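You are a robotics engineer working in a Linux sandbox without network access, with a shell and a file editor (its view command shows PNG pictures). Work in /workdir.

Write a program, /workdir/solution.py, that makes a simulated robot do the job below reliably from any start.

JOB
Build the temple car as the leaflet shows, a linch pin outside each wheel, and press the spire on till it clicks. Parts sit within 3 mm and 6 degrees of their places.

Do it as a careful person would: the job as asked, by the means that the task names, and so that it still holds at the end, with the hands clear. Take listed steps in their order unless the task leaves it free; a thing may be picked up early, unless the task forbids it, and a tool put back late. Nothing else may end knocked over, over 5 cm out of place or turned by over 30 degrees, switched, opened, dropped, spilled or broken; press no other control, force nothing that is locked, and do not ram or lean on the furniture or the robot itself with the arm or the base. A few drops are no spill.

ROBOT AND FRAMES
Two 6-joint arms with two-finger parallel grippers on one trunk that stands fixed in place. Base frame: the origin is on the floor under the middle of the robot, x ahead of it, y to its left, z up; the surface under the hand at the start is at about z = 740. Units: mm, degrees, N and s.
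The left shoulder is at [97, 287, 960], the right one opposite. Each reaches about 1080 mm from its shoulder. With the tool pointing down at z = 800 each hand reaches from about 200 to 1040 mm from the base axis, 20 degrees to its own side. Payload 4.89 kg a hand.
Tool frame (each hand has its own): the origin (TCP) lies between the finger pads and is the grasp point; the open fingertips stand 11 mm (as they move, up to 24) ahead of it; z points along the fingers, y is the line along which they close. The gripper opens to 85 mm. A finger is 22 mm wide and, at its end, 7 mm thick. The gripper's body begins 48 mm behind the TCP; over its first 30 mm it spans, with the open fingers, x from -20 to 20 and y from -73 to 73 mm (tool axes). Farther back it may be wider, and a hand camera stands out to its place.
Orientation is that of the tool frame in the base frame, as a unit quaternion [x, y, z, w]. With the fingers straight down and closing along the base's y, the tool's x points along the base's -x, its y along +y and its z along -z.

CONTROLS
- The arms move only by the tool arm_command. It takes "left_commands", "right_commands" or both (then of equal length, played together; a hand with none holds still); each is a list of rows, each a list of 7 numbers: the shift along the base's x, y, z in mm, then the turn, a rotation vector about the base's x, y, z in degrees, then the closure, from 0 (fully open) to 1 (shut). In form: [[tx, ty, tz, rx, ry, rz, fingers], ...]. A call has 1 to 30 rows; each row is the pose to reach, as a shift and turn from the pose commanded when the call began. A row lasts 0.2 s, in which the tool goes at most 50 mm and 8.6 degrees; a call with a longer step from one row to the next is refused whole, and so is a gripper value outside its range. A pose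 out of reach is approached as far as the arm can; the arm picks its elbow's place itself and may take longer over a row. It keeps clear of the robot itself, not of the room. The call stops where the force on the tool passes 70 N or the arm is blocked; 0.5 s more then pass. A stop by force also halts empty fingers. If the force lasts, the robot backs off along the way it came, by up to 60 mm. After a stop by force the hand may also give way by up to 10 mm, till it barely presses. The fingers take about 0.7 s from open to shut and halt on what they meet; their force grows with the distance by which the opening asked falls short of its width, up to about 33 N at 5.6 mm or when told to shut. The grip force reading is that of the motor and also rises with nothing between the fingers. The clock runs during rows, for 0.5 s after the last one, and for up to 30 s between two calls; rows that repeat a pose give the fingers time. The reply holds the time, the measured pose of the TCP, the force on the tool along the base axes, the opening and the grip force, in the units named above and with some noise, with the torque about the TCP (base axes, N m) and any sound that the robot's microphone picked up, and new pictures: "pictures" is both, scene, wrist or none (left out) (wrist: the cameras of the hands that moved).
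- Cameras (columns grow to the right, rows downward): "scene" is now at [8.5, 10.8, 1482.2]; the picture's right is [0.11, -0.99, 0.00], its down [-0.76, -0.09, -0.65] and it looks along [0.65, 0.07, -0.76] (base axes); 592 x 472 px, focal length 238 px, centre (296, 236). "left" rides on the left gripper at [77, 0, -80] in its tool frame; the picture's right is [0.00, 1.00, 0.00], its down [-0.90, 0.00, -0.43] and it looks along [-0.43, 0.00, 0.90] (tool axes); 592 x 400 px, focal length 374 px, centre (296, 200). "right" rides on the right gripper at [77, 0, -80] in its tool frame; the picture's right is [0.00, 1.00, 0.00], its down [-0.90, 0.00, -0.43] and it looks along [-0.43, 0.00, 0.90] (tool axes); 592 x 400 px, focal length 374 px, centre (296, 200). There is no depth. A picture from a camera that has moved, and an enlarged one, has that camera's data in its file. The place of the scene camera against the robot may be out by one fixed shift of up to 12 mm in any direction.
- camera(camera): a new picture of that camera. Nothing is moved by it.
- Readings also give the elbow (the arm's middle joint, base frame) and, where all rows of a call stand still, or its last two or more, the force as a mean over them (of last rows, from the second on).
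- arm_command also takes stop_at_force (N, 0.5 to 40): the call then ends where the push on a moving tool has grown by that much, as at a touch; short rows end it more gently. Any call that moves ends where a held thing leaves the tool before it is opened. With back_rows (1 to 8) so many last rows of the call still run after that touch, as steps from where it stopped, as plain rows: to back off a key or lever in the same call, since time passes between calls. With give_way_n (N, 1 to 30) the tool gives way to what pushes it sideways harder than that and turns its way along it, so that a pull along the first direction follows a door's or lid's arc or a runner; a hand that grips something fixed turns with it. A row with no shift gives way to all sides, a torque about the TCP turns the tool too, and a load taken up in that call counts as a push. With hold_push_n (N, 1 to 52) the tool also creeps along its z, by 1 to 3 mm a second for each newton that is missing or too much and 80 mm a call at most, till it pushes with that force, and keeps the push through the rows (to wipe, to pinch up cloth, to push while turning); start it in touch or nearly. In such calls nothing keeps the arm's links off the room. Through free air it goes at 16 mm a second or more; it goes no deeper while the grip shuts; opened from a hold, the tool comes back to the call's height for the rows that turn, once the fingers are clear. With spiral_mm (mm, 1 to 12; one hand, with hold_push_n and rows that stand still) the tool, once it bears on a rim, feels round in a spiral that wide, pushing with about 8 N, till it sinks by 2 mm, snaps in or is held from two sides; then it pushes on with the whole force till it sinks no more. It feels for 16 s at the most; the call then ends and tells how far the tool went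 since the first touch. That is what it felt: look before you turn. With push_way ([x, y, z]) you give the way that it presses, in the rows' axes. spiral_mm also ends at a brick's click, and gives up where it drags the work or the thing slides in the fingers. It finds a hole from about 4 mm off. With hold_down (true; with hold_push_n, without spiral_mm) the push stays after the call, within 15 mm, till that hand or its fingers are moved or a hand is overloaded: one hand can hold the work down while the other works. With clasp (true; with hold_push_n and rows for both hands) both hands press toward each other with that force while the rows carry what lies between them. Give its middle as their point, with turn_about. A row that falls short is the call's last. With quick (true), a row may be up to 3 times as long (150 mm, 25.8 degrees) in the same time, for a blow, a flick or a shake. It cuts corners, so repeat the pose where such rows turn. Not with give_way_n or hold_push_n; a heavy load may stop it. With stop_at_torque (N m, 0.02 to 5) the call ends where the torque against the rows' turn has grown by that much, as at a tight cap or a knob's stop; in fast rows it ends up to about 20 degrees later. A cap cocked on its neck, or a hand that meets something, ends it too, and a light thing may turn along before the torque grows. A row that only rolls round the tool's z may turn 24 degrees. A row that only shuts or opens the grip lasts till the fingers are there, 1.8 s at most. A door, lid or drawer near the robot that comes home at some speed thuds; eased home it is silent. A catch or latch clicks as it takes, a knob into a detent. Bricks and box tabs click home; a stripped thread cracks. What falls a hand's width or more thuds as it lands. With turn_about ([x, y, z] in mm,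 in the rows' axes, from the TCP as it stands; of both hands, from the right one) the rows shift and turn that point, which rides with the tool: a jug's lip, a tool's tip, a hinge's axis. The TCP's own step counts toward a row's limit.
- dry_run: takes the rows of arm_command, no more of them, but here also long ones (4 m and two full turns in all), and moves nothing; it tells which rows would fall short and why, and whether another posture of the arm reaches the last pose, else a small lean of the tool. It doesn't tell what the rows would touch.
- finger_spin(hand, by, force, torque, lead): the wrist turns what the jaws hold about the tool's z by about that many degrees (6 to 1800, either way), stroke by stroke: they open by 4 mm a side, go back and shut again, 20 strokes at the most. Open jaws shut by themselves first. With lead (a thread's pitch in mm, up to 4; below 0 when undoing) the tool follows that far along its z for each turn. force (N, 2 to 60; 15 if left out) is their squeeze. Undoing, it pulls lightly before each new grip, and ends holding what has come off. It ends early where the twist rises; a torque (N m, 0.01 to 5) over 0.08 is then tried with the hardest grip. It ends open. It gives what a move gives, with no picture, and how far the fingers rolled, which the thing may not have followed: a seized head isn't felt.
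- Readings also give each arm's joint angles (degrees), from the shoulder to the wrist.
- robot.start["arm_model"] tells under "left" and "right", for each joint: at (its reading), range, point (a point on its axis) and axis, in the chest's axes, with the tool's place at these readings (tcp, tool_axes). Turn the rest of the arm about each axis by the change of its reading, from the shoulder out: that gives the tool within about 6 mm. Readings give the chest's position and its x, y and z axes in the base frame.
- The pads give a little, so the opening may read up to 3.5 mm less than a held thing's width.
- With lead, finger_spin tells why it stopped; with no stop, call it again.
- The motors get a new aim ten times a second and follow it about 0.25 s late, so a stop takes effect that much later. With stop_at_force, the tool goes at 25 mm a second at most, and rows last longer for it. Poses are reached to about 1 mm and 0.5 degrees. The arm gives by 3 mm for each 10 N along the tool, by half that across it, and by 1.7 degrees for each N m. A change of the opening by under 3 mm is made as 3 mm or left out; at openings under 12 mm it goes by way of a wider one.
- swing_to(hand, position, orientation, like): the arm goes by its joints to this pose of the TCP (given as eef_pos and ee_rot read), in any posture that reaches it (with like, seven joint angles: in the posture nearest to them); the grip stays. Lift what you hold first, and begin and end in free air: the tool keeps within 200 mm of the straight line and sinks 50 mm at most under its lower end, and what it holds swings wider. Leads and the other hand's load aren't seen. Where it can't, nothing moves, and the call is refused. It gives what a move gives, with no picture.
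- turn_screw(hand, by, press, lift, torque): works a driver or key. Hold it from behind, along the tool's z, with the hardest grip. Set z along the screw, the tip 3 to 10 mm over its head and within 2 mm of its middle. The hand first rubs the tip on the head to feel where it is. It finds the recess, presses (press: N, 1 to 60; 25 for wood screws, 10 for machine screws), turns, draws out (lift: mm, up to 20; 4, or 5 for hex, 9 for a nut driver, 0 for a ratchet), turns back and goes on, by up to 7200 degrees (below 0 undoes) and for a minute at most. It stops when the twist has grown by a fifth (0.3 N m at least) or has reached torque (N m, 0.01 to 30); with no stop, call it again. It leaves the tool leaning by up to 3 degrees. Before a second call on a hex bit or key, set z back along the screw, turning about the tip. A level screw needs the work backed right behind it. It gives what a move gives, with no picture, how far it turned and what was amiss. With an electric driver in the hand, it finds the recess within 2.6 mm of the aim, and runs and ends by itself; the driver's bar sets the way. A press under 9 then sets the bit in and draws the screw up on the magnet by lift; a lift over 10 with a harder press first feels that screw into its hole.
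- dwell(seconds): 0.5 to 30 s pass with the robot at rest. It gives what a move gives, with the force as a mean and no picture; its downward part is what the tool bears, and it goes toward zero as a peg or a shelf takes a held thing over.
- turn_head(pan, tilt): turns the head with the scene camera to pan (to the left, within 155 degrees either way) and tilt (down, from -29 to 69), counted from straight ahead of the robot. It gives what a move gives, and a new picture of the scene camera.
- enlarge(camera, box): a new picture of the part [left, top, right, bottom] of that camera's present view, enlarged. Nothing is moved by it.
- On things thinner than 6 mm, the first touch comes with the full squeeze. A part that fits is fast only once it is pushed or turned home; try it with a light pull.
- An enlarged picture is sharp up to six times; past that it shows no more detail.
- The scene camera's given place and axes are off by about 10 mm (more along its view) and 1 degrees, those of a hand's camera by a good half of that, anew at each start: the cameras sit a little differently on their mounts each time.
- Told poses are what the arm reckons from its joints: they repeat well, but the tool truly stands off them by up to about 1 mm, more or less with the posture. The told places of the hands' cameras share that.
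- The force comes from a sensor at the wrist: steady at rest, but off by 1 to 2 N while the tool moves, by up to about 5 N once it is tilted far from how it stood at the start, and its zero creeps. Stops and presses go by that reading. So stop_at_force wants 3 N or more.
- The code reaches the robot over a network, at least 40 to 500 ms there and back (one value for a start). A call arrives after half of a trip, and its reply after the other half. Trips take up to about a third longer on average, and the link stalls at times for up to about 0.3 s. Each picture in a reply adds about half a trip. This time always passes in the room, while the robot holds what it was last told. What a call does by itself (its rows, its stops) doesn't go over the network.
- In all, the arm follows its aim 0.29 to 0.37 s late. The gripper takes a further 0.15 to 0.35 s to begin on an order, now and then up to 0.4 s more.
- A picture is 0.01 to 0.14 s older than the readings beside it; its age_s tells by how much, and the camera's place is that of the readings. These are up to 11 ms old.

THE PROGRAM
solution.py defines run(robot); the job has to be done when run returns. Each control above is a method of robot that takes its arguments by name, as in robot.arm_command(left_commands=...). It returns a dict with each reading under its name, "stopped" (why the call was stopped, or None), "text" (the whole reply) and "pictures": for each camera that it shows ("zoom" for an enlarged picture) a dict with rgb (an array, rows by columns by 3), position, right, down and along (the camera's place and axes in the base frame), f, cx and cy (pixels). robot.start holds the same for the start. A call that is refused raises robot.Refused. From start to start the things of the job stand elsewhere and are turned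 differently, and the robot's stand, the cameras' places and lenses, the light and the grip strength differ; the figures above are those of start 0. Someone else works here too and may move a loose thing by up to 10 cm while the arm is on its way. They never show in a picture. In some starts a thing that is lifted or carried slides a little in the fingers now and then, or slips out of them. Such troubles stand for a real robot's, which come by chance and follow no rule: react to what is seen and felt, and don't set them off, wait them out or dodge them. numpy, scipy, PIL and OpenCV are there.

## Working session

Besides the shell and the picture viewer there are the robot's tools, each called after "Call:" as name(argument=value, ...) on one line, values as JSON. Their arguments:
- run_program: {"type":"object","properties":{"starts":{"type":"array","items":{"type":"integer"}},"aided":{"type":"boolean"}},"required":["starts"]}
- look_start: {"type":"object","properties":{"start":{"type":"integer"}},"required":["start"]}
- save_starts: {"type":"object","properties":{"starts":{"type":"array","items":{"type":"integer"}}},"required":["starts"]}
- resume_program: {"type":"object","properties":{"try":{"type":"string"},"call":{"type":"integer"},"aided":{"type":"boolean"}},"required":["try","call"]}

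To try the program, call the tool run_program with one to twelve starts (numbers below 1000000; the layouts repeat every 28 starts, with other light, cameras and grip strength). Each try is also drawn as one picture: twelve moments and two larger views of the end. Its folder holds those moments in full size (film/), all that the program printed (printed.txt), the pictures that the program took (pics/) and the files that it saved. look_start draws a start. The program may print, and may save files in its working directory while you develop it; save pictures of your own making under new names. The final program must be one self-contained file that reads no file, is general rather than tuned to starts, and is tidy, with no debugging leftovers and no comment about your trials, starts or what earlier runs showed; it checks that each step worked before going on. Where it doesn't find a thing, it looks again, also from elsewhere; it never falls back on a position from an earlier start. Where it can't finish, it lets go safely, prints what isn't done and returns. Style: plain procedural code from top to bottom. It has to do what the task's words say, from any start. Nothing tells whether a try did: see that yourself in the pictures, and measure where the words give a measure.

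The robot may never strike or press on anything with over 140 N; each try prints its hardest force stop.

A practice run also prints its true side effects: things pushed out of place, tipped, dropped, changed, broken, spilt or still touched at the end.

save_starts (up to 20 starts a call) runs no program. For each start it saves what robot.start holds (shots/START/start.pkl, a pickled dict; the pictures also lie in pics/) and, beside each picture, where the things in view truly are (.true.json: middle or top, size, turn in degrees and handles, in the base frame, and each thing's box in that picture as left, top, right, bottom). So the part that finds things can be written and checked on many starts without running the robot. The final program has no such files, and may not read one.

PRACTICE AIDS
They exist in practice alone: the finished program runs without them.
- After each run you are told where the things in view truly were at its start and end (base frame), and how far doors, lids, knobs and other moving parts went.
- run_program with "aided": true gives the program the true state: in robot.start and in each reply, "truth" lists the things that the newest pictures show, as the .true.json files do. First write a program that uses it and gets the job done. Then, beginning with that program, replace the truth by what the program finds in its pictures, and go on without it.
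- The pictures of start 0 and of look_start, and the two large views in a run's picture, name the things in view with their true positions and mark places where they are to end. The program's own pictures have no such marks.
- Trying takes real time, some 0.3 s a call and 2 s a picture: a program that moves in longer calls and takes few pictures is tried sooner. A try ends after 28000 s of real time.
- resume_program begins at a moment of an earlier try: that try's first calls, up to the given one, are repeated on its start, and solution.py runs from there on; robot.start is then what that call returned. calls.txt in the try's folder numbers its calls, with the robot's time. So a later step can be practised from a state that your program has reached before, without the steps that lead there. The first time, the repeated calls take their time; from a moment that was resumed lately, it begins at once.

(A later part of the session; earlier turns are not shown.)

```bash
cd /workdir/dev/src; cat 70_handling.py
```

```text
# ---------------------------------------------------------------- picking up, putting down, handing over

HOVER = 85.0
LEANS = (0, 15, -15, 28, -28)


def obstacles(near, without=()):
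    """The things around a place, their surface points, and which thing each point belongs to."""
    things = [t for t in S.things if t not in without and t.state != 'held']
    clouds = [cloud([t], near, 330 if t.name == 'leaflet' or t.T[2, 3] > S.table.z + 60 else 230) for t in things]
    return Bag(things=things, points=np.concatenate(clouds),
               owner=np.repeat(np.arange(len(things)), [len(c) for c in clouds]))


def assess(hand, poses, blocks, around, least=1.5):
    """What it costs to use the room of these blocks at the first pose, and the loose things in the way; or None."""
    arms = [solve_arm(hand, T) for T in poses]
    if not all(reaches(hand, T) for T in poses) or abs(arms[0].joints[5] - arms[-1].joints[5]) > 90:
        return None
    gaps = block_gaps(blocks, apply(inverse(poses[0]), around.points))
    in_way = [around.things[k] for k in np.unique(around.owner[gaps < least])]
    if any(t.state != 'loose' for t in in_way) or arm_gap(hand, poses[0], around.points[::5]) < 12:
        return None
    spare = min(np.minimum(arm.joints - JOINT_LOW, JOINT_HIGH - arm.joints).min() for arm in arms)
    twist = abs(arms[0].joints[5] - solve_arm(hand, S.aim[hand]).joints[5])
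    gap, stretch = gaps.min(initial=40), ramp(arms[0].joints[2], 60, 15)
    return Bag(hand=hand, T=poses[0], in_way=in_way, gap=gap,
               cost=10 * len(in_way) + 12 / (1 + max(least, gap)) + 3 / (1 + spare) + stretch + twist / 250)


def spins_for(T, tool_z, rolls=(0,), step=15):
    """Turns about a part's z: all round for a tool along that axis, else those that bring the fingers down."""
    if abs(tool_z[2]) > 0.7:
        return [(spin, 0) for spin in range(0, 360, step)]
    return [(heading(-T[2, :3]) - heading(tool_z) + roll, roll) for roll in rolls]


def nominal_hold(name, lean=0):
    """How a part sits in the fingers for mounting."""
    held = GRIPS[name][0]
    return inverse(held.frame @ turn('y', lean) @ shift(0, 0, held.depth - fingertip(held.width)))


def opening_for(width, play=11):
    return min(FULL_OPENING, max(width + play, 13))


def free_pushes(thing, length):
    """The level shifts of this length along which a thing stays clear of the others, each with the gap at its end."""
    own, around = thinned(cloud([thing]), 3), obstacles(middle(thing), [thing]).points
    low = cKDTree(np.r_[around[around[:, 2] < own[:, 2].max() + 2], [-1e4 * Z]])

    def gap(points, most):
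        return min(most, low.query(points, distance_upper_bound=most)[0].min())

    least = gap(own, 3) - 1.2
    for course in range(0, 360, 15):
        push = length * turn('z', course)[:3, 0]
        if all(gap(own + share * push, 3) > least for share in (0.15, 0.4, 0.7, 1)):
            yield push, gap(own[::5] + push, 40)


def way_out(thing):
    """How a thing has to be drawn along the table before it can be lifted past the car; None if there is no way."""
    above, own = cKDTree(cloud(car_parts())[:, :2]), thinned(cloud([thing]) * (1, 1, 0), 2)[:, :2]

    def gap(push):
        return above.query(own + push[:2], distance_upper_bound=20)[0].min()

    if footing(thing) > S.table.z or gap(np.zeros(3)) > 1.5:
        return np.zeros(3)
    for length in (12, 25, 45):
        pushes = [push for push, _ in free_pushes(thing, length) if gap(push) > 4]
        if pushes:
            return max(pushes, key=gap)
    return None


def grasps(thing, hand, uses, leans=(0,)):
    """Workable ways for a hand to pick a thing up with a grip of these uses, the best first."""
    around, draw, found = obstacles(middle(thing), [thing]), way_out(thing), []
    for lean in [] if draw is None else leans:
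        if any(option.cost < 3 + abs(lean) / 7 for option in found):
            break
        step = 15 if not lean else 90 if thing.name == 'canopy' else 30
        for T in [thing.T, thing.T @ turn('x', 180)][:1 + (thing.name == 'wheel')]:
            for held in [g for g in GRIPS[thing.name] if g.use in uses]:
                for spin, roll in spins_for(T, held.frame[:3, 2], (0, 12, -12, 25, -25), step):
                    C = T @ turn('z', spin) @ held.frame @ turn('y', lean)
                    option = C[2, 2] < -0.8 and grasp_at(thing, hand, held, C, around, draw)
                    if option:
                        option.hold, option.lean = inverse(option.T) @ T, lean
                        hidden = apply(option.hold, thing.shape.centre)[0] < -8
                        option.cost += abs(lean) / 7 + abs(roll) / 12 + 1.5 * (held.use == 'spare') + 0.5 * hidden
                        found.append(option)
    return sorted(found, key=lambda option: option.cost)


def grasp_at(thing, hand, held, C, around, draw):
    """The grasp at a contact frame, as deep and as wide open as the table and the neighbours allow."""
    if not reaches(hand, C @ shift(0, 0, held.depth - fingertip(held.width)), -3):
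        return None
    best, floor = None, footing(thing)
    for play in (11, 7):
        opening = opening_for(held.width, play)
        fingers = finger_blocks(held.width + 2.5, opening)
        for less in np.arange(0, max(held.depth - 2.4, 0.1), 0.5):
            T = C @ shift(0, 0, held.depth - less - fingertip(held.width))
            if apply(T, block_corners(fingers))[:, 2].min() > floor + 1.4 \
                    and block_gap(fingers, apply(inverse(T) @ thing.T, thing.shape.skin)) > 0.2:
                blocks = swept(hand_blocks(held.width, opening), -HOVER * Z)
                option = assess(hand, [T, T @ shift(0, 0, -HOVER)], swept(blocks, draw @ T[:3, :3]), around)
                if option and (best is None or option.cost + 0.6 < best.cost):
                    best = option
                    best.cost += 0.2 * less + 0.6 * (play < 11)
                    best.thing, best.grip, best.opening, best.draw = thing, held, opening, draw
                if option or floor == S.table.z:
                    break
        if best and best.gap > 6:
            break
    return best


def holds(hand):
    """Whether the fingers are still on the thing that they took."""
    return S.held[hand] is not None and abs(width_of(hand) + 1 - S.held[hand].width) < 3.5


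def require_hold(hand):
    if not holds(hand):
        raise Trouble('the %s has slipped out of the fingers' % S.held[hand].name)


def check_load(hand, eye=None):
    """Measures how the held thing sits in the fingers, with their own camera or the other one. False if it is amiss."""
    thing, eye = S.held[hand], eye or hand
    require_hold(hand)
    corners = block_corners(load_blocks(thing.hold, thing.shape) + (-9, -5, -5, 9, 5, 12, 0))
    view = look(eye, apply(tool(hand), corners))
    require_hold(hand)
    view.fingers += [Bag(shape=finger_shape(round(width_of(hand), 1)), T=tool(hand))] * (eye != hand)
    frame, others = view.tool if eye == hand else tool(hand), [t for t in S.things if t is not thing]
    thing.T = frame @ thing.hold
    if len(visible_edges(view, thing, others).points) < 35:
        return True
    down = -frame[2, :3] * (1, 0, 1)
    prior = stiffness([0.7 + 2 * abs(down[0]), 0.5 + (eye != hand), 2.5], [0.5, 2, 2], frame[:3, :3])
    best = fit(thing, [view], prior, others, (4, 2, 1, 0.6))
    slides = [(shift(far * way), 0.7, 0.55) for far in (5, 10, 16) for way in [down, Z][:1 + int(down[2] < 0.9)]]
    slides += [(about(18 * Z, turn('y', a)), 0.4, 0.65) for a in (10, -10, 22, -22)]
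    slides += [(shift(far * X), 0.4, 0.65) for far in (5, -5)]
    for slide, poor, needed in slides:
        if best.share < poor:
            rival = fit(Bag(shape=thing.shape, T=frame @ slide @ thing.hold), [view], prior, others, (4, 2, 1, 0.6))
            if rival.share > max(needed, best.share + 0.12) and rival.share * rival.count > best.share * best.count:
                best = rival
    TRACE('load', hand, eye, thing.name, 'share', best.share, best.count, 'moved', (middle(best) - middle(thing)) @ frame[:3, :3], np.degrees(rotation_vector(best.T @ inverse(thing.T))) @ frame[:3, :3], 'w', width_of(hand))
    slid = np.linalg.norm(middle(best) - middle(thing)) > 2.2
    sure = 0 if slid or eye != hand else thing.sure
    if best.share > max(0.33, sure - 0.18):
        thing.T, thing.hold, thing.sure = best.T, inverse(frame) @ best.T, max(best.share, sure)
    return best.share > 0.33


def close_on(hand, thing, hold, width):
    set_fingers(hand, 0)
    if abs(width_of(hand) + 1 - width) > 3.5:
        felt = width_of(hand)
        set_fingers(hand, opening_for(max(felt, width)))
        raise Trouble('the fingers shut to %.0f mm on the %s' % (felt, thing.name))
    thing.state, thing.hold, thing.width, thing.sure = 'held', hold, width_of(hand) + 1, 0
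    S.held[hand] = thing


def let_go(hand, state, play=9, rise=60):
    """Opens the fingers and draws them back."""
    thing, S.held[hand] = S.held[hand], None
    thing.state = state
    set_fingers(hand, opening_for(width_of(hand), play))
    glide(hand, S.aim[hand] @ shift(0, 0, -rise), 12, 1)


def pick(option):
    """Goes to a thing, looks at it again and picks it up. Tells whether it was still as planned."""
    hand, thing = option.hand, option.thing
    for _ in range(3):
        travel(hand, option.T @ shift(0, 0, -HOVER), option.opening)
        look_below(hand, middle(thing))
        options = [o for o in grasps(thing, hand, (option.grip.use,), (option.lean,)) if not o.in_way]
        if not options or thing not in S.things:
            return False
        hover = option.T
        option = min(options, key=lambda o: o.cost + turned(o.T, hover) / 30)
        if distance(option.T, hover) < 15 and turned(option.T, hover) < 17:
            break
    TRACE('pick', hand, thing.name, middle(thing).round(1), option.grip.use, 'gap', option.gap, 'open', option.opening, 'yaw', heading(option.T[:3, 0]), 'slant', angle(option.T[:3, 2], -Z))
    thing.tries += 1
    S.opening[hand] = option.opening
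    if feel(hand, [option.T @ shift(0, 0, -55), option.T], 5) and distance(tool(hand), option.T) > 2:
        raise Trouble('the fingers met something on the way to the %s' % thing.name)
    close_on(hand, thing, option.hold, option.grip.width)
    if option.draw.any():
        feel(hand, [shift(option.draw + 0.5 * Z) @ S.aim[hand]], 6, 3)
    for _ in range(2):
        glide(hand, raised(hand, S.aim[hand], S.aim[hand][2, 3] + 40), 8)
        if check_load(hand):
            return True
    raise Trouble('the %s is not seen in the fingers' % thing.name)


def free_places(thing, radius, hand, also_for):
    """Places on the table with room around them, outside the car's site and in reach; the best first."""
    grid = np.stack(np.meshgrid(np.arange(400, 950, 15.0), np.arange(-620, 621, 20.0), [S.table.z]), -1).reshape(-1, 3)
    grid = grid[on_table(grid, radius + 25)]
    able = {h: np.array([reaches(h, shift(place + 130 * Z) @ downward(180), 8) for place in grid]) for h in HANDS}
    taken = thinned(cloud([t for t in S.things if t is not thing]) * (1, 1, 0))
    space = cKDTree(taken[:, :2]).query(grid[:, :2])[0] - radius
    clear = cKDTree(site_points()[:, :2]).query(grid[:, :2])[0] - radius
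    cost = np.linalg.norm(grid - middle(thing), axis=1) / 150 + 4 * ramp(space, 45, 10) + ramp(clear, 40, 10)
    cost += 2 * ~on_table(grid, 90) + 0.7 * sum(np.linalg.norm((grid - used)[:, :2], axis=1) < 40 for used in S.used_places)
    if also_for:
        cost += ~able[also_for] * np.linalg.norm(grid - shoulder(also_for), axis=1) / 25
    return [grid[k] for k in np.argsort(cost) if able[hand][k] and space[k] > 10 and clear[k] > 5]


def rest_tilt(name, T):
    """Of the tilts at which a thing rests as it should, the one nearest to that of T."""
    now = angle(T[:3, 2], Z)
    return min([tilt for tilt, _ in RESTS[name]] + [180] * (name == 'wheel'), key=lambda tilt: abs(tilt - now))


def come_to_rest(name, T):
    """The pose in which a thing that is let go on the table at T comes to rest."""
    tilt = rest_tilt(name, T)
    return resting(name, tilt, heading(T[:3, 2] if tilt % 180 else T[:3, 0]), apply(T, SHAPES[name].centre), S.table.z)


def usable(name, T, hands):
    """Whether one of the hands could take a thing for mounting after it was let go at T."""
    rested = new_thing(name, come_to_rest(name, T))
    return any(not o.in_way for hand in hands for o in grasps(rested, hand, ('mount', 'give'))[:1])


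def set_down_pose(hand, also_for):
    """A pose for the held thing at a free place: at rest, or else so that it topples to rest."""
    thing = S.held[hand]
    hands = hand_blocks(thing.width - 1, opening_for(thing.width))
    margins = np.repeat([1] * 8 + [10] * (len(hands) - 8), 8)
    postures = []
    for lean in np.arange(-60, 61, 1.5):
        R = downward(0, lean) @ shift(-apply(thing.hold, thing.shape.centre))
        skin = apply(R @ thing.hold, thing.shape.skin)
        lowest = min(skin[:, 2].min(), (apply(R, block_corners(hands))[:, 2] - margins).min())
        miss = abs(angle((R @ thing.hold)[:3, 2], Z) - rest_tilt(thing.name, R @ thing.hold))
        postures.append(Bag(R=shift(0, 0, -lowest) @ R, lean=lean, radius=np.hypot(*skin.T[:2]).max(),
                            cost=miss + (skin[:, 2].min() - lowest) / 2 + abs(lean - 1) / 10))
    for limit in (60, 45, 0):
        posture, found = min((p for p in postures if abs(p.lean) <= limit), key=lambda p: p.cost), []
        for place in free_places(thing, posture.radius, hand, also_for)[:150]:
            around = obstacles(place)
            poses = [shift(place) @ turn('z', yaw) @ posture.R for yaw in range(0, 360, 30)]
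            options = [assess(hand, [T, T @ shift(0, 0, -HOVER)], swept(hands, -HOVER * Z), around, 6) for T in poses]
            for option in sorted((o for o in options if o and not o.in_way), key=lambda o: o.cost)[:4:3]:
                found.append(option.T @ thing.hold)
                if usable(thing.name, found[-1], [also_for] if also_for else HANDS):
                    return found[-1]
            if len(found) > 40:
                break
        if found:
            return found[0]
    raise Trouble('there is no free place for the %s' % thing.name)


def put_down(hand, also_for=None):
    """Sets the held thing down at a free place, if need be one that another hand reaches too."""
    thing = S.held[hand]
    place = set_down_pose(hand, also_for)
    TRACE('put down', thing.name, place[:3, 3])
    travel(hand, shift(0, 0, 45) @ place @ inverse(thing.hold))
    check_load(hand)
    T = place @ inverse(thing.hold)
    feel(hand, [shift(0, 0, 5) @ T], 4) or feel(hand, [shift(0, 0, -0.5) @ T], 3, 2)
    require_hold(hand)
    thing.T = come_to_rest(thing.name, thing.T)
    S.used_places.append(middle(thing))
    let_go(hand, 'loose')
    look_below(hand, middle(thing), 60)


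def shove_from(thing, hand, R, push, around):
    """The shut fingers, with axes R, set down behind a thing so that they can push it this way; or None."""
    own, way = thinned(cloud([thing]), 2.5), unit(push)
    fingers, descent = finger_blocks(0), swept(hand_blocks(0), -HOVER * Z)
    height = footing(thing) + 2.5 - apply(R, block_corners(fingers))[:, 2].min()
    steps = np.outer(np.linspace(0, 1, 5), push @ R[:3, :3])
    blocks = np.concatenate([descent] + [hand_blocks(0) + np.r_[step, step, 0] for step in steps])
    for aside in (0, 7, -7, 13, -13):
        T = shift(*(middle(thing) + aside * np.cross(Z, way) - apply(R, fingertip(0) * Z))[:2], height) @ R
        if reaches(hand, T) and block_gap(fingers, apply(inverse(T), own)) == 0:
            while block_gap(descent, apply(inverse(T), own)) < 3:
                T = shift(-2 * way) @ T
            option = assess(hand, [T, T @ shift(0, 0, -HOVER), shift(push) @ T], blocks, around)
            if option:
                option.cost += abs(aside) / 6
                option.thing, option.push = thing, push
                return option
    return None


def best_shove(thing):
    """The best way to push a thing further into the open, away from the car, or into reach; or None."""
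    around, centre, plans, best = obstacles(middle(thing), [thing]), middle(thing), [], None
    off_car = (centre - middle(S.body)) * (1, 1, 0)
    for (push, gap), hand in product(free_pushes(thing, 43), HANDS):
        if not on_table(centre + push, 25):
            continue
        out = (centre - shoulder(hand)) * (1, 1, 0)
        gain = gap / 8 - push @ unit(out) / 6 * (np.linalg.norm(out) > 860)
        gain += push @ unit(off_car) / 10 * (np.linalg.norm(off_car) < 200)
        plans += [(slant / 15 - gain, hand, R, push) for slant in (0, 25, 42) for yaw in range(0, 360, 90)
                  for R in [outward(hand, centre, slant) @ downward(heading(push) + yaw)]
                  if reaches(hand, shift(centre - push / 3) @ R @ shift(0, 0, -fingertip(0)))]
    for cost, hand, R, push in sorted(plans, key=lambda plan: plan[0])[thing.tries % 3::3]:
        if best and cost + 2.5 > best.cost:
            break
        option = shove_from(thing, hand, R, push, around)
        if option and (best is None or option.cost + cost < best.cost):
            best = option
            best.cost += cost
    return best


def shove(option):
    hand, thing = option.hand, option.thing
    travel(hand, option.T @ shift(0, 0, -HOVER), 30)
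    planned, car = middle(thing), S.body.T
    look_below(hand, planned)
    if thing not in S.things or np.linalg.norm(middle(thing) - planned) > 1.5 or distance(S.body.T, car) > 1.5:
        return
    TRACE('shove', hand, thing.name, planned, option.push)
    thing.tries += 1
    set_fingers(hand, 0)
    if not feel(hand, [option.T], 5):
        feel(hand, [shift(option.push) @ option.T], 6)
    travelled = (tool(hand) - option.T)[:3, 3] * (1, 1, 0)
    feel(hand, [shift(-0.08 * option.push) @ S.aim[hand]], 8)
    glide(hand, S.aim[hand] @ shift(0, 0, -HOVER), 12, 1)
    set_fingers(hand, 50)
    thing.T = shift(travelled) @ thing.T
    look_below(hand, middle(thing))


def move_aside(thing, also_for=None, depth=0):
    """Takes a thing to a free place with any grip, or shoves it; but first moves what is in the way of that."""
    options = [o for hand in HANDS for o in grasps(thing, hand, ('mount', 'give', 'spare'), LEANS)[:1]]
    if not options or thing.tries % 4 == 3:
        options = [o for o in [best_shove(thing)] if o] or options
    TRACE('move aside', thing.name, middle(thing).round(), len(options))
    if not options or depth > 2 or thing.tries % 6 == 5:
        thing.tries, thing.stuck, S.ready = thing.tries + 1, footing(thing) == S.table.z, False
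        raise Trouble('the %s cannot be got at where it lies' % thing.name)
    option = min(options, key=lambda o: o.cost)
    if option.in_way:
        move_aside(min(option.in_way, key=lambda t: t.tries), None, depth + 1)
    elif hasattr(option, 'push'):
        shove(option)
    elif pick(option):
        put_down(option.hand, also_for)


def meetings(giver):
    """Poses of both hands in which the other one can take the held thing by its mounting grip, the best first."""
    thing, taker = S.held[giver], other(giver)
    held = GRIPS[thing.name][0]
    opening = opening_for(held.width, 14)
    giving = swept(hand_blocks(thing.width - 1, opening_for(thing.width)), -50 * Z)
    taking = swept(hand_blocks(held.width, opening), -60 * Z)
    giver_skin = skin_points(Bag(lathes=[], blocks=giving), 3)
    across = heading(apply(inverse(thing.hold), Y) - inverse(thing.hold)[:3, 3])
    pairs = []
    for flip in [np.eye(4), turn('x', 180)][:1 + (thing.name == 'wheel')]:
        for spin in range(0, 360, 90):
            part = thing.hold @ turn('z', across + spin) @ flip
            depths = [part @ inverse(nominal_hold(thing.name)) @ shift(0, 0, -less) for less in (0, 1, 2, 3)]
            gaps = [min(3, block_gap(taking, apply(inverse(M), giver_skin))) for M in depths]
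            if max(gaps) > 1.5:
                M = depths[np.argmax(gaps)]
                pairs.append((M, inverse(M) @ part))
    points = thinned(cloud([t for t in S.things if t is not thing]), 10)
    car = cKDTree(cloud([S.body])[::9, :2])
    places = [np.array([x, y, S.table.z + z]) for z in (70, 100, 135, 180, 240) for x in range(460, 800, 55) for y in range(-270, 271, 60)]
    places = sorted((p for p in places if on_table(p, 50)), key=lambda p: p[2] / 40 + abs(p[1]) / 200 + abs(p[0] - 600) / 200
                    + 2 * ramp(car.query(p[:2])[0], 70, 20) + 1.5 * (not on_table(p, 110)))
    for place in places:
        found = []
        for M, hold in pairs:
            down, over = unit(Z + M[:3, 2]), unit(Z - M[:3, 2])
            for yaw in (0, 25, -25):
                level = np.c_[-side(giver) * Y, -Z, side(giver) * X]
                G = pose(turn('z', yaw)[:3, :3] @ level @ np.c_[over, down, np.cross(over, down)].T)
                G = shift(place - apply(G @ thing.hold, thing.shape.centre)) @ G
                poses = [(giver, G, giving), (taker, G @ M, taking)]
                if all(reaches(h, P, 8) for h, T, _ in poses for P in (T, T @ shift(0, 0, -60))) \
                        and all(room(h, T, blocks, points) > 22 for h, T, blocks in poses):
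                    twist = abs(solve_arm(taker, G @ M).joints[5]) / 200
                    found.append(Bag(giver=G, taker=G @ M, hold=hold, opening=opening, cost=abs(yaw) / 25 + twist))
        if found:
            return min(found, key=lambda meeting: meeting.cost)
    raise Trouble('there is no room to hand the %s over' % thing.name)


def hand_over(giver):
    """Turns the held thing for mounting, by passing it to the other hand."""
    thing, taker = S.held[giver], other(giver)
    meeting = meetings(giver)
    TRACE('meeting', giver, meeting.giver[:3, 3].round(), meeting.giver[:3, 0], meeting.taker[:3, 0])
    relative = inverse(meeting.giver @ thing.hold) @ meeting.taker
    travel(giver, meeting.giver)
    check_load(giver)
    travel(taker, thing.T @ relative @ shift(0, 0, -60), meeting.opening, alone=False)
    check_load(giver, taker)
    goal = thing.T @ relative
    if feel(taker, [goal @ shift(0, 0, -35), goal], 5) and distance(tool(taker), goal) > 2.5:
        raise Trouble('the hands met while handing the %s over' % thing.name)
    close_on(taker, thing, meeting.hold, GRIPS[thing.name][0].width)
    let_go(giver, 'held', 11, 50)
    check_load(taker)
```

```bash
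cd /workdir/dev/src; cat 55_finding.py
```

```text
# ---------------------------------------------------------------- finding things

def new_thing(name, T):
    return Bag(name=name, shape=SHAPES[name], T=T, state='fixed' if name in RACKS + ('leaflet',) else 'loose',
               share=0.0, tries=0, stuck=False)


def middle(thing):
    return apply(thing.T, thing.shape.centre)


def resting(name, tilt, yaw, place, floor):
    """The pose of a thing that rests at the height `floor` with its middle over a place."""
    T = turn('z', yaw) @ turn('y', tilt) @ shift(-SHAPES[name].centre)
    lift = 2 if name == 'pillar' and tilt == 0 else 0
    return shift(place[0], place[1], floor + lift - apply(T, SHAPES[name].skin)[:, 2].min()) @ T


def footing(thing):
    """The height of what a thing rests on: the table, or something that stands on it."""
    lowest = cloud([thing])[:, 2].min()
    return lowest + 0.5 if lowest > S.table.z + 4 else S.table.z


def on_table(points, margin=0):
    return (np.abs(apply(inverse(S.table.T), points)[..., :2]) < S.table.half - margin).all(-1)


def outline_table(view):
    """Sets the outline of the table's grey top from a scene picture."""
    grid = np.stack(np.meshgrid(np.arange(250, 1600, 4.0), np.arange(-1100, 1100, 4.0), [S.table.z]), -1)[:, :, 0]
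    rgb = cv2.GaussianBlur(sample(view.rgb, project(view, grid)).astype(np.float32), (0, 0), 1) + 1
    value = rgb.mean(2)
    tint = rgb / value[..., None]
    ahead = (np.abs(grid[..., 0] - 750) < 250) & (np.abs(grid[..., 1]) < 550) & (np.ptp(tint, axis=2) < 0.45)
    if ahead.sum() < 4000:
        raise Trouble('the table is not in view')
    value /= np.median(value[ahead])
    grey = (np.abs(tint - np.median(tint[ahead], axis=0)).max(2) < 0.09) & (value > 0.4) & (value < 1.33)
    labels = ndimage.label(ndimage.binary_opening(grey, np.ones((5, 5))))[0]
    top = grid[(np.bincount(labels[ahead], minlength=labels.max() + 1) > 400)[labels] & (labels > 0)]
    if not len(top):
        raise Trouble('the table is not in view')
    ticks = np.arange(-1500, 1800, 8.0)

    def profiles(yaw):
        return [ndimage.gaussian_filter1d(np.histogram(along, ticks)[0] * 1.0, 1)
                for along in apply(turn('z', -yaw), top).T[:2]]

    yaw = max(np.arange(-20.25, 21, 0.5), key=lambda a: sum((np.diff(p) ** 2).sum() for p in profiles(a)))
    ends = np.array([ticks[np.flatnonzero(p > 0.45 * np.percentile(p[p > 1], 75))[[0, -1]] + (0, 1)]
                     for p in profiles(yaw)])
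    S.table.T, S.table.half = turn('z', yaw) @ shift(*ends.mean(1), S.table.z), np.ptp(ends, axis=1) / 2


def find_leaflet(views, centre, span):
    """The leaning board whose border is brightest against what lies around it, within a span of a place."""
    edge = [(0, y, 0, 0, 0, 1) for y in np.linspace(-200, 200, 20)]
    edge += [(0, s * 215, z, 0, -s, 0) for s in (1, -1) for z in np.linspace(10, 280, 10)]
    points, inward = np.array(edge, float)[:, :3], np.array(edge, float)[:, 3:]
    whites = [cv2.morphologyEx((view.rgb * view.balance).min(2).astype(np.float32), cv2.MORPH_CLOSE, np.ones((5, 5)))
              for view in views]
    best, yaws = np.array(centre, float), np.arange(-21, 22, 3)
    for step in (8, 3):
        ticks = np.arange(-span, span + 1, step)
        places = best + np.stack(np.meshgrid(ticks, ticks, [0]), -1).reshape(-1, 3)
        scores = np.zeros((len(yaws), len(places)))
        for score, yaw in zip(scores, yaws):
            T = turn('z', yaw) @ turn('y', LEAFLET_LEAN)
            for view, white in zip(views, whites):
                on, off = (project(view, places[:, None] + apply(T, points + s * (step + 2) * inward)) for s in (1, -1))
                contrast = np.log((sample(white, on) + 30) / (sample(white, off) + 30)).clip(-0.25, 0.25)
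                score += (contrast * inside(view, on) * inside(view, off)).sum(1)
        i, k = np.unravel_index(scores.argmax(), scores.shape)
        best, yaw, yaws, span = places[k], yaws[i], yaws[i] + np.arange(-3, 3.1, 0.75), 12
    TRACE('leaflet', best.round(), yaw, scores.max().round(1))
    return new_thing('leaflet', shift(best) @ turn('z', yaw) @ turn('y', LEAFLET_LEAN))


def cover(view, mask, thing, margin):
    """Marks the pixels that a thing takes up."""
    points = apply(thing.T, thing.shape.skin)
    ahead = (points - view.T[:3, 3]) @ view.T[:3, 2]
    pixels = project(view, points[ahead > 20])
    shown = inside(view, pixels, 0.01)
    if shown.any():
        marks = np.ones(mask.shape, np.uint8)
        marks[tuple(pixels[shown].astype(int).T[::-1])] = 0
        scale = view.f / np.percentile(ahead[ahead > 20][shown], 20)
        mask |= cv2.distanceTransform(marks, cv2.DIST_L2, 3) <= (2 + margin) * scale + 1


def all_pixels(view):
    height, width = view.rgb.shape[:2]
    return np.stack(np.meshgrid(np.arange(width) + 0.5, np.arange(height) + 0.5), -1).reshape(-1, 2)


def miscoloured(view):
    """The pixels on known things, and just around them, that do not have the colour of those things."""
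    maps = colours_of(view)
    height, width = maps.shape[1:]
    things = [t for t in S.things if t.name != 'leaflet']
    pixels = all_pixels(view).reshape(height, width, 2)[::2, ::2]
    due = cast_all(things, view.T[:3, 3], rays_of(view, pixels.reshape(-1, 2)))[1].reshape(pixels.shape[:2])
    due = cv2.resize(due.astype(np.uint8), (width, height), interpolation=cv2.INTER_NEAREST)
    size = 2 * round(2.5 * view.f / (view.T[2, 3] - S.table.z)) + 1
    on_things, on_fingers = np.zeros((2, height, width), bool)
    for thing in things:
        cover(view, on_things, thing, 0.5)
    cover(view, on_fingers, view.fingers[0], 2)
    for colour, alike in ((RED, [RED]), (GREEN, [GREEN, DARK]), (GOLD, [GOLD, WOOD]), (WOOD, [WOOD, GOLD, CREAM]),
                          (CREAM, [CREAM, WOOD]), (DARK, [DARK, RED]), (HOLE, [DARK, RED, GOLD])):
        near = cv2.dilate((due == colour).astype(np.uint8), np.ones((size, size), np.uint8)) > 0
        on_things &= ~(near & (maps[alike].max(0) > 0.3))
    return on_things & ~on_fingers


def unexplained(view):
    """The pixels in which new things may show: over the table, and clear of all that is known."""
    maps = colours_of(view)
    height, width = maps.shape[1:]
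    places = on_level(view, all_pixels(view), S.table.z)
    known = np.zeros((height, width), bool)
    for thing in S.things + view.fingers:
        cover(view, known, thing, 0.5)
    for leaflet in named('leaflet', 'fixed'):
        behind = apply(inverse(leaflet.T), places).reshape(height, width, 3)
        known |= (behind[..., 0] > 0) & (np.abs(behind[..., 1]) < 228)
    top = on_table(places, 45).reshape(height, width).astype(np.uint8)
    near = on_table(places, -45).reshape(height, width)
    labels = ndimage.label(ndimage.binary_opening(near & ~known & (maps[PLAIN] > 0.7), np.ones((5, 5))))[0]
    bare = (np.bincount(labels.ravel()) > 0.04 * labels.size)[labels] & (labels > 0)
    if bare.any():
        cv2.fillConvexPoly(top, cv2.convexHull(cv2.findNonZero(bare.astype(np.uint8))), 1)
    return ((top > 0) | near & (maps[GREEN] > 0.5) & (maps[DARK] < 0.9)) & ~known


def gains(view):
    """For each colour class: how much each pixel speaks for (1) or against (-1) a thing of that colour."""
    if not hasattr(view, 'gains'):
        maps = colours_of(view)
        fits = maps.copy()
        for due, seen, share in ((GOLD, WOOD, 0.65), (WOOD, GOLD, 0.4), (CREAM, WOOD, 0.6), (WOOD, CREAM, 0.4)):
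            fits[due] = np.maximum(fits[due], share * maps[seen])
        unclear = np.maximum(maps[DARK], view.glare)
        view.gains = (1.5 * fits - 0.5 - 0.5 * maps[PLAIN] * (1 - fits)) * (1 - unclear * (1 - fits))
        view.gains[[DARK, PLAIN, HOLE]] = 0
    return view.gains


def stencil(view, shape, T, others=()):
    """Pixels on a thing, the colours due there, and the area in square mm that each stands for."""
    eye = view.T[:3, 3]
    skin = project(view, apply(T, shape.skin[::7]))
    low, high = skin.min(0), skin.max(0)
    ticks = (np.arange(20) + 0.5) / 20
    pixels = low + np.stack(np.meshgrid(ticks, ticks), -1).reshape(-1, 2) * (high - low)
    rays = rays_of(view, pixels)
    depth, colour = cast(shape, T, eye, rays)
    hit = np.isfinite(depth) & (colour < DARK) & (depth < cast_all(others, eye, rays)[0] + 0.5)
    return pixels[hit], colour[hit], np.prod(high - low) / 400 * (np.linalg.norm(apply(T, shape.centre) - eye) / view.f) ** 2


def evidence(view, thing, others=(), mask=None):
    """The area that speaks for a thing at its pose, less that against it, and the area that shows at all."""
    if (middle(thing) - view.T[:3, 3]) @ view.T[:3, 2] < 40:
        return np.zeros(2)
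    pixels, colour, area = stencil(view, thing.shape, thing.T, list(others) + view.fingers)
    shown = inside(view, pixels, 1)
    u, v = pixels[shown].astype(int).T
    weight = np.ones(len(u)) if mask is None else mask[v, u]
    return area * np.array([gains(view)[colour[shown], v, u] @ weight, weight.sum()])


def guesses(view, patch, postures, floor):
    """For each posture (name, tilt, range of turns), the pose that best explains a patch of the picture."""
    v, u = np.nonzero(patch)
    centre = np.array([u.mean(), v.mean()]) + 0.5
    place = on_level(view, centre, floor + 20)[0]
    scale = view.f / np.linalg.norm(place - view.T[:3, 3])
    present = colours_of(view)[:, v, u].sum(1) / scale ** 2
    table = np.pad(gains(view) * view.mask, ((0, 0), (1, 1), (1, 1)))
    limits = np.array(table.shape[:0:-1]) - 1
    closeness = cv2.distanceTransform((~patch).astype(np.uint8), cv2.DIST_L2, 3)
    found = []
    for name, tilt, span in postures:
        shape, best = SHAPES[name], None
        step = max(1, round(scale * max(1.5, shape.radius / 14)))
        spots = np.argwhere(closeness[::step, ::step] < 0.45 * shape.radius * scale)[:, ::-1] * step
        for yaw in np.arange(0, span or 1, 12):
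            height = apply(resting(name, tilt, yaw, place, floor), shape.centre)[2]
            T = resting(name, tilt, yaw, on_level(view, centre, height)[0], floor)
            pixels, colour, area = stencil(view, shape, T)
            if np.minimum(np.bincount(colour, minlength=8) * area, present).sum() < 0.2 * len(colour) * area:
                break
            q = (spots[:, None] + np.floor(pixels - centre + 1.5).astype(int)).clip(0, limits)
            score = table[colour, q[..., 1], q[..., 0]].sum(1) * area
            if best is None or score.max() > best[0]:
                there = on_level(view, spots[score.argmax()] + 0.5, height)[0]
                best = score.max(), name, resting(name, tilt, yaw, there, floor)
        if best and best[0] > 15:
            found.append(best)
    return sorted(found, key=lambda guess: -guess[0])


def shape_area(shape):
    return np.prod(np.sort(np.ptp(shape.skin, axis=0))[1:])


def neighbours(thing, within=60):
    return [t for t in S.things if t is not thing
            and np.linalg.norm(middle(t) - middle(thing)) < t.shape.radius + thing.shape.radius + within]


def level_prior(thing, slack=10):
    """A thing on the table may slide and turn, but hardly rise or tilt."""
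    round_upright = thing.name not in RACKS + ('body', 'canopy') and abs(thing.T[2, 2]) > 0.9
    return stiffness([slack, slack, 0.01], [0.003, 0.003, 0.1 if round_upright else 15])


def convincing(agreement, share):
    return min(agreement, share) > 0.25 and agreement + share > 0.85


def patches_in(views, near, within, least=60):
    """The patches of seed pixels that lie in reach and near a place, the largest first."""
    patches = []
    for view in views:
        count, labels, stats, centres = cv2.connectedComponentsWithStats(view.seeds.astype(np.uint8))
        places = on_level(view, centres, S.table.z + 10)
        areas = stats[:, 4] * (np.linalg.norm(places - view.T[:3, 3], axis=1) / view.f) ** 2
        wanted = (areas > least) & (np.hypot(places[:, 0] - SHOULDER[0], np.abs(places[:, 1]) - SHOULDER[1]) < REACH)
        if near is not None:
            wanted &= np.hypot(*(places - near).T[:2]) < within
        patches += [Bag(area=areas[k], view=view, labels=labels, label=k, centre=centres[k:k + 1])
                    for k in range(1, count) if wanted[k]]
    return sorted(patches, key=lambda patch: -patch.area)


def discover(views, names, near=None, within=150):
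    """Adds the things on the table that explain patches for which nothing known accounts."""
    postures = [(name, *rest) for name in names for rest in RESTS[name] + UPSETS.get(name, [])]
    for view in views:
        view.mask = unexplained(view)
        view.seeds = view.mask & (colours_of(view)[RED:CREAM].max(0) > 0.5)
    for _ in range(40 * len(views)):
        patch = next(iter(patches_in(views, near, within)), None)
        if patch is None:
            return
        rivals = guesses(patch.view, patch.labels == patch.label, postures, S.table.z)[:4]
        winner, most = None, 0
        for score, name, T in rivals:
            if score < 0.5 * rivals[0][0]:
                break
            thing = new_thing(name, T)
            seeing = [v for v in views if evidence(v, thing, mask=v.mask)[1] > 30]
            found = fit(thing, seeing, level_prior(thing), neighbours(thing), (5, 2.5, 1.2))
            thing.T, thing.share = found.T, found.share
            for_it, shown = sum((evidence(v, thing, mask=v.mask) for v in seeing), np.zeros(2))
            TRACE(name, round(T[2, 2], 1), middle(thing).round(), 'score', round(score), 'for', round(for_it), 'of', round(shown), 'share', round(found.share, 2), found.count)
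            merit = for_it * (0.5 + found.share)
            if convincing(for_it / max(shown, 0.3 * shape_area(thing.shape)), found.share) and merit > most:
                winner, most = thing, merit
        TRACE('->', winner and winner.name)
        if winner is None:
            patch.view.seeds &= patch.labels != patch.label
            continue
        S.things.append(winner)
        for view in views:
            known = ~view.mask
            cover(view, known, winner, 0.5)
            view.mask = ~known
            view.seeds &= view.mask


def stray_patches(views, name, near=None, within=150):
    """Patches in the colours of a part for which no known thing accounts, each with the place that it lies over."""
    colours = [c for c in np.unique(SHAPES[name].lathes[0].colours) if c < WOOD] + [GOLD] * (name == 'canopy')
    for view in views:
        view.mask = unexplained(view) | miscoloured(view)
        seeds = view.mask & (colours_of(view)[colours].max(0) > 0.5)
        view.seeds = ndimage.binary_opening(seeds, np.ones((2, 2)))
    patches = [p for p in patches_in(views, near, within, 15) if p.area < 2 * shape_area(SHAPES[name])]
    for patch in patches:
        eye, ray = patch.view.T[:3, 3], rays_of(patch.view, patch.centre)
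        patch.place = eye + ray[0] * min(cast_all(S.things, eye, ray)[0][0], (S.table.z - eye[2]) / ray[0, 2])
    return patches


def suspects(views, name, near=None, within=150):
    """The places at which the views show most of a part's colours for no known reason."""
    patches, places = stray_patches(views, name, near, within), []
    for patch in patches:
        patch.weight = sum(p.area ** 0.5 for p in patches if np.linalg.norm(p.place - patch.place) < 25)
    for patch in sorted(patches, key=lambda patch: -patch.weight):
        if on_table(patch.place, -35) and all(np.linalg.norm(patch.place - place) > 45 for place in places):
            places.append(patch.place)
    return places


def discover_perched(views, name, near):
    """Adds a part that lies at any height and tilt, on other things or against them, if several views agree on it."""
    postures = [(name, 0, 0), (name, 180, 0)] + [(name, tilt, 360) for tilt in (25, 50, 72, 90, 108, 130, 155)]
    trials, best = [], None
    for patch in stray_patches(views, name, near, 120)[:4]:
        for _, _, T in guesses(patch.view, patch.labels == patch.label, postures, patch.place[2]):
            way = unit(patch.view.T[:3, 3] - apply(T, SHAPES[name].centre))
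            row = [new_thing(name, shift(far * way) @ T)
                   for far in np.arange(max(-45, (S.table.z - patch.place[2]) / way[2]), 46, 4)]
            others = neighbours(row[len(row) // 2], 120)
            scores = [sum(evidence(view, trial, others, view.mask)[0] for view in views) for trial in row]
            trials.append((max(scores), row[np.argmax(scores)], others))
    for _, trial, others in sorted(trials, key=lambda trial: -trial[0])[:6]:
        found = fit(trial, views, stiffness([5, 5, 5], [12, 12, 12]), others, (5, 2.5, 1.2, 0.8))
        for_it, shown = np.array([evidence(view, found, others, view.mask) for view in views]).T
        trial.T, trial.share = found.T, found.share
        TRACE('perched', name, middle(found).round(), 'tilt', angle(found.T[:3, 2], Z), 'share', found.share, found.count, 'for', for_it.round(), 'of', shown.round())
        agreed = for_it.sum() > 0.45 * shown.sum() and (for_it > 0.08 * shape_area(trial.shape)).sum() > 1
        if agreed and trial.share > (best.share if best else 0.55) and cloud([trial])[:, 2].min() > S.table.z - 2:
            best = trial
    S.things += [best] * (best is not None)


def confirm(view, thing):
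    """Refits a thing that should show in the view. Tells whether it is there; None if too little of it shows."""
    others = neighbours(thing, 120)
    if evidence(view, thing, others)[1] < 0.3 * shape_area(thing.shape):
        return None
    found = fit(thing, [view], level_prior(thing, 6), others, (5, 2.5, 1.2, 0.8))
    if found.share < 0.6 and thing.state == 'loose':
        leaning = fit(found, [view], stiffness([4, 4, 3], [8, 8, 8]), others, (4, 2.5, 1.2, 0.8))
        if leaning.share > max(0.7, found.share + 0.2) and apply(leaning.T, thing.shape.skin)[:, 2].min() > S.table.z - 1.5:
            found = leaning
    for_it, shown = evidence(view, found, others)
    TRACE('confirm', thing.name, middle(found).round(1), 'moved', (middle(found) - middle(thing)).round(1), 'agree', for_it / max(shown, 1), 'share', found.share, found.count)
    if not convincing(for_it / max(shown, 1), found.share):
        return False
    thing.T, thing.share = found.T, found.share
    return True


def lose(thing):
    """Strikes a thing off the list, and notes that it has to be looked for."""
    S.things.remove(thing)
    S.lost.append(thing)


def count_over(name):
    """How many more things of a name are listed than the leaflet asks for."""
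    return sum(t.name == name for t in S.things) - sum(slot.name == name for slot in S.slots)


def short_of(name):
    return count_over(name) < 0


def review(view, near, within=110):
    """Brings the list of things on the table up to date around a place."""
    for thing in [t for t in S.things if t.state in ('loose', 'fixed') and t.name != 'leaflet']:
        if np.linalg.norm((middle(thing) - near)[:2]) < within and confirm(view, thing) is False:
            for_it, shown = evidence(view, thing, neighbours(thing, 120))
            if thing.state == 'loose' or for_it < 0:
                lose(thing)
    discover([view], [name for name in RESTS if name != 'body'], near, within + 30)
```

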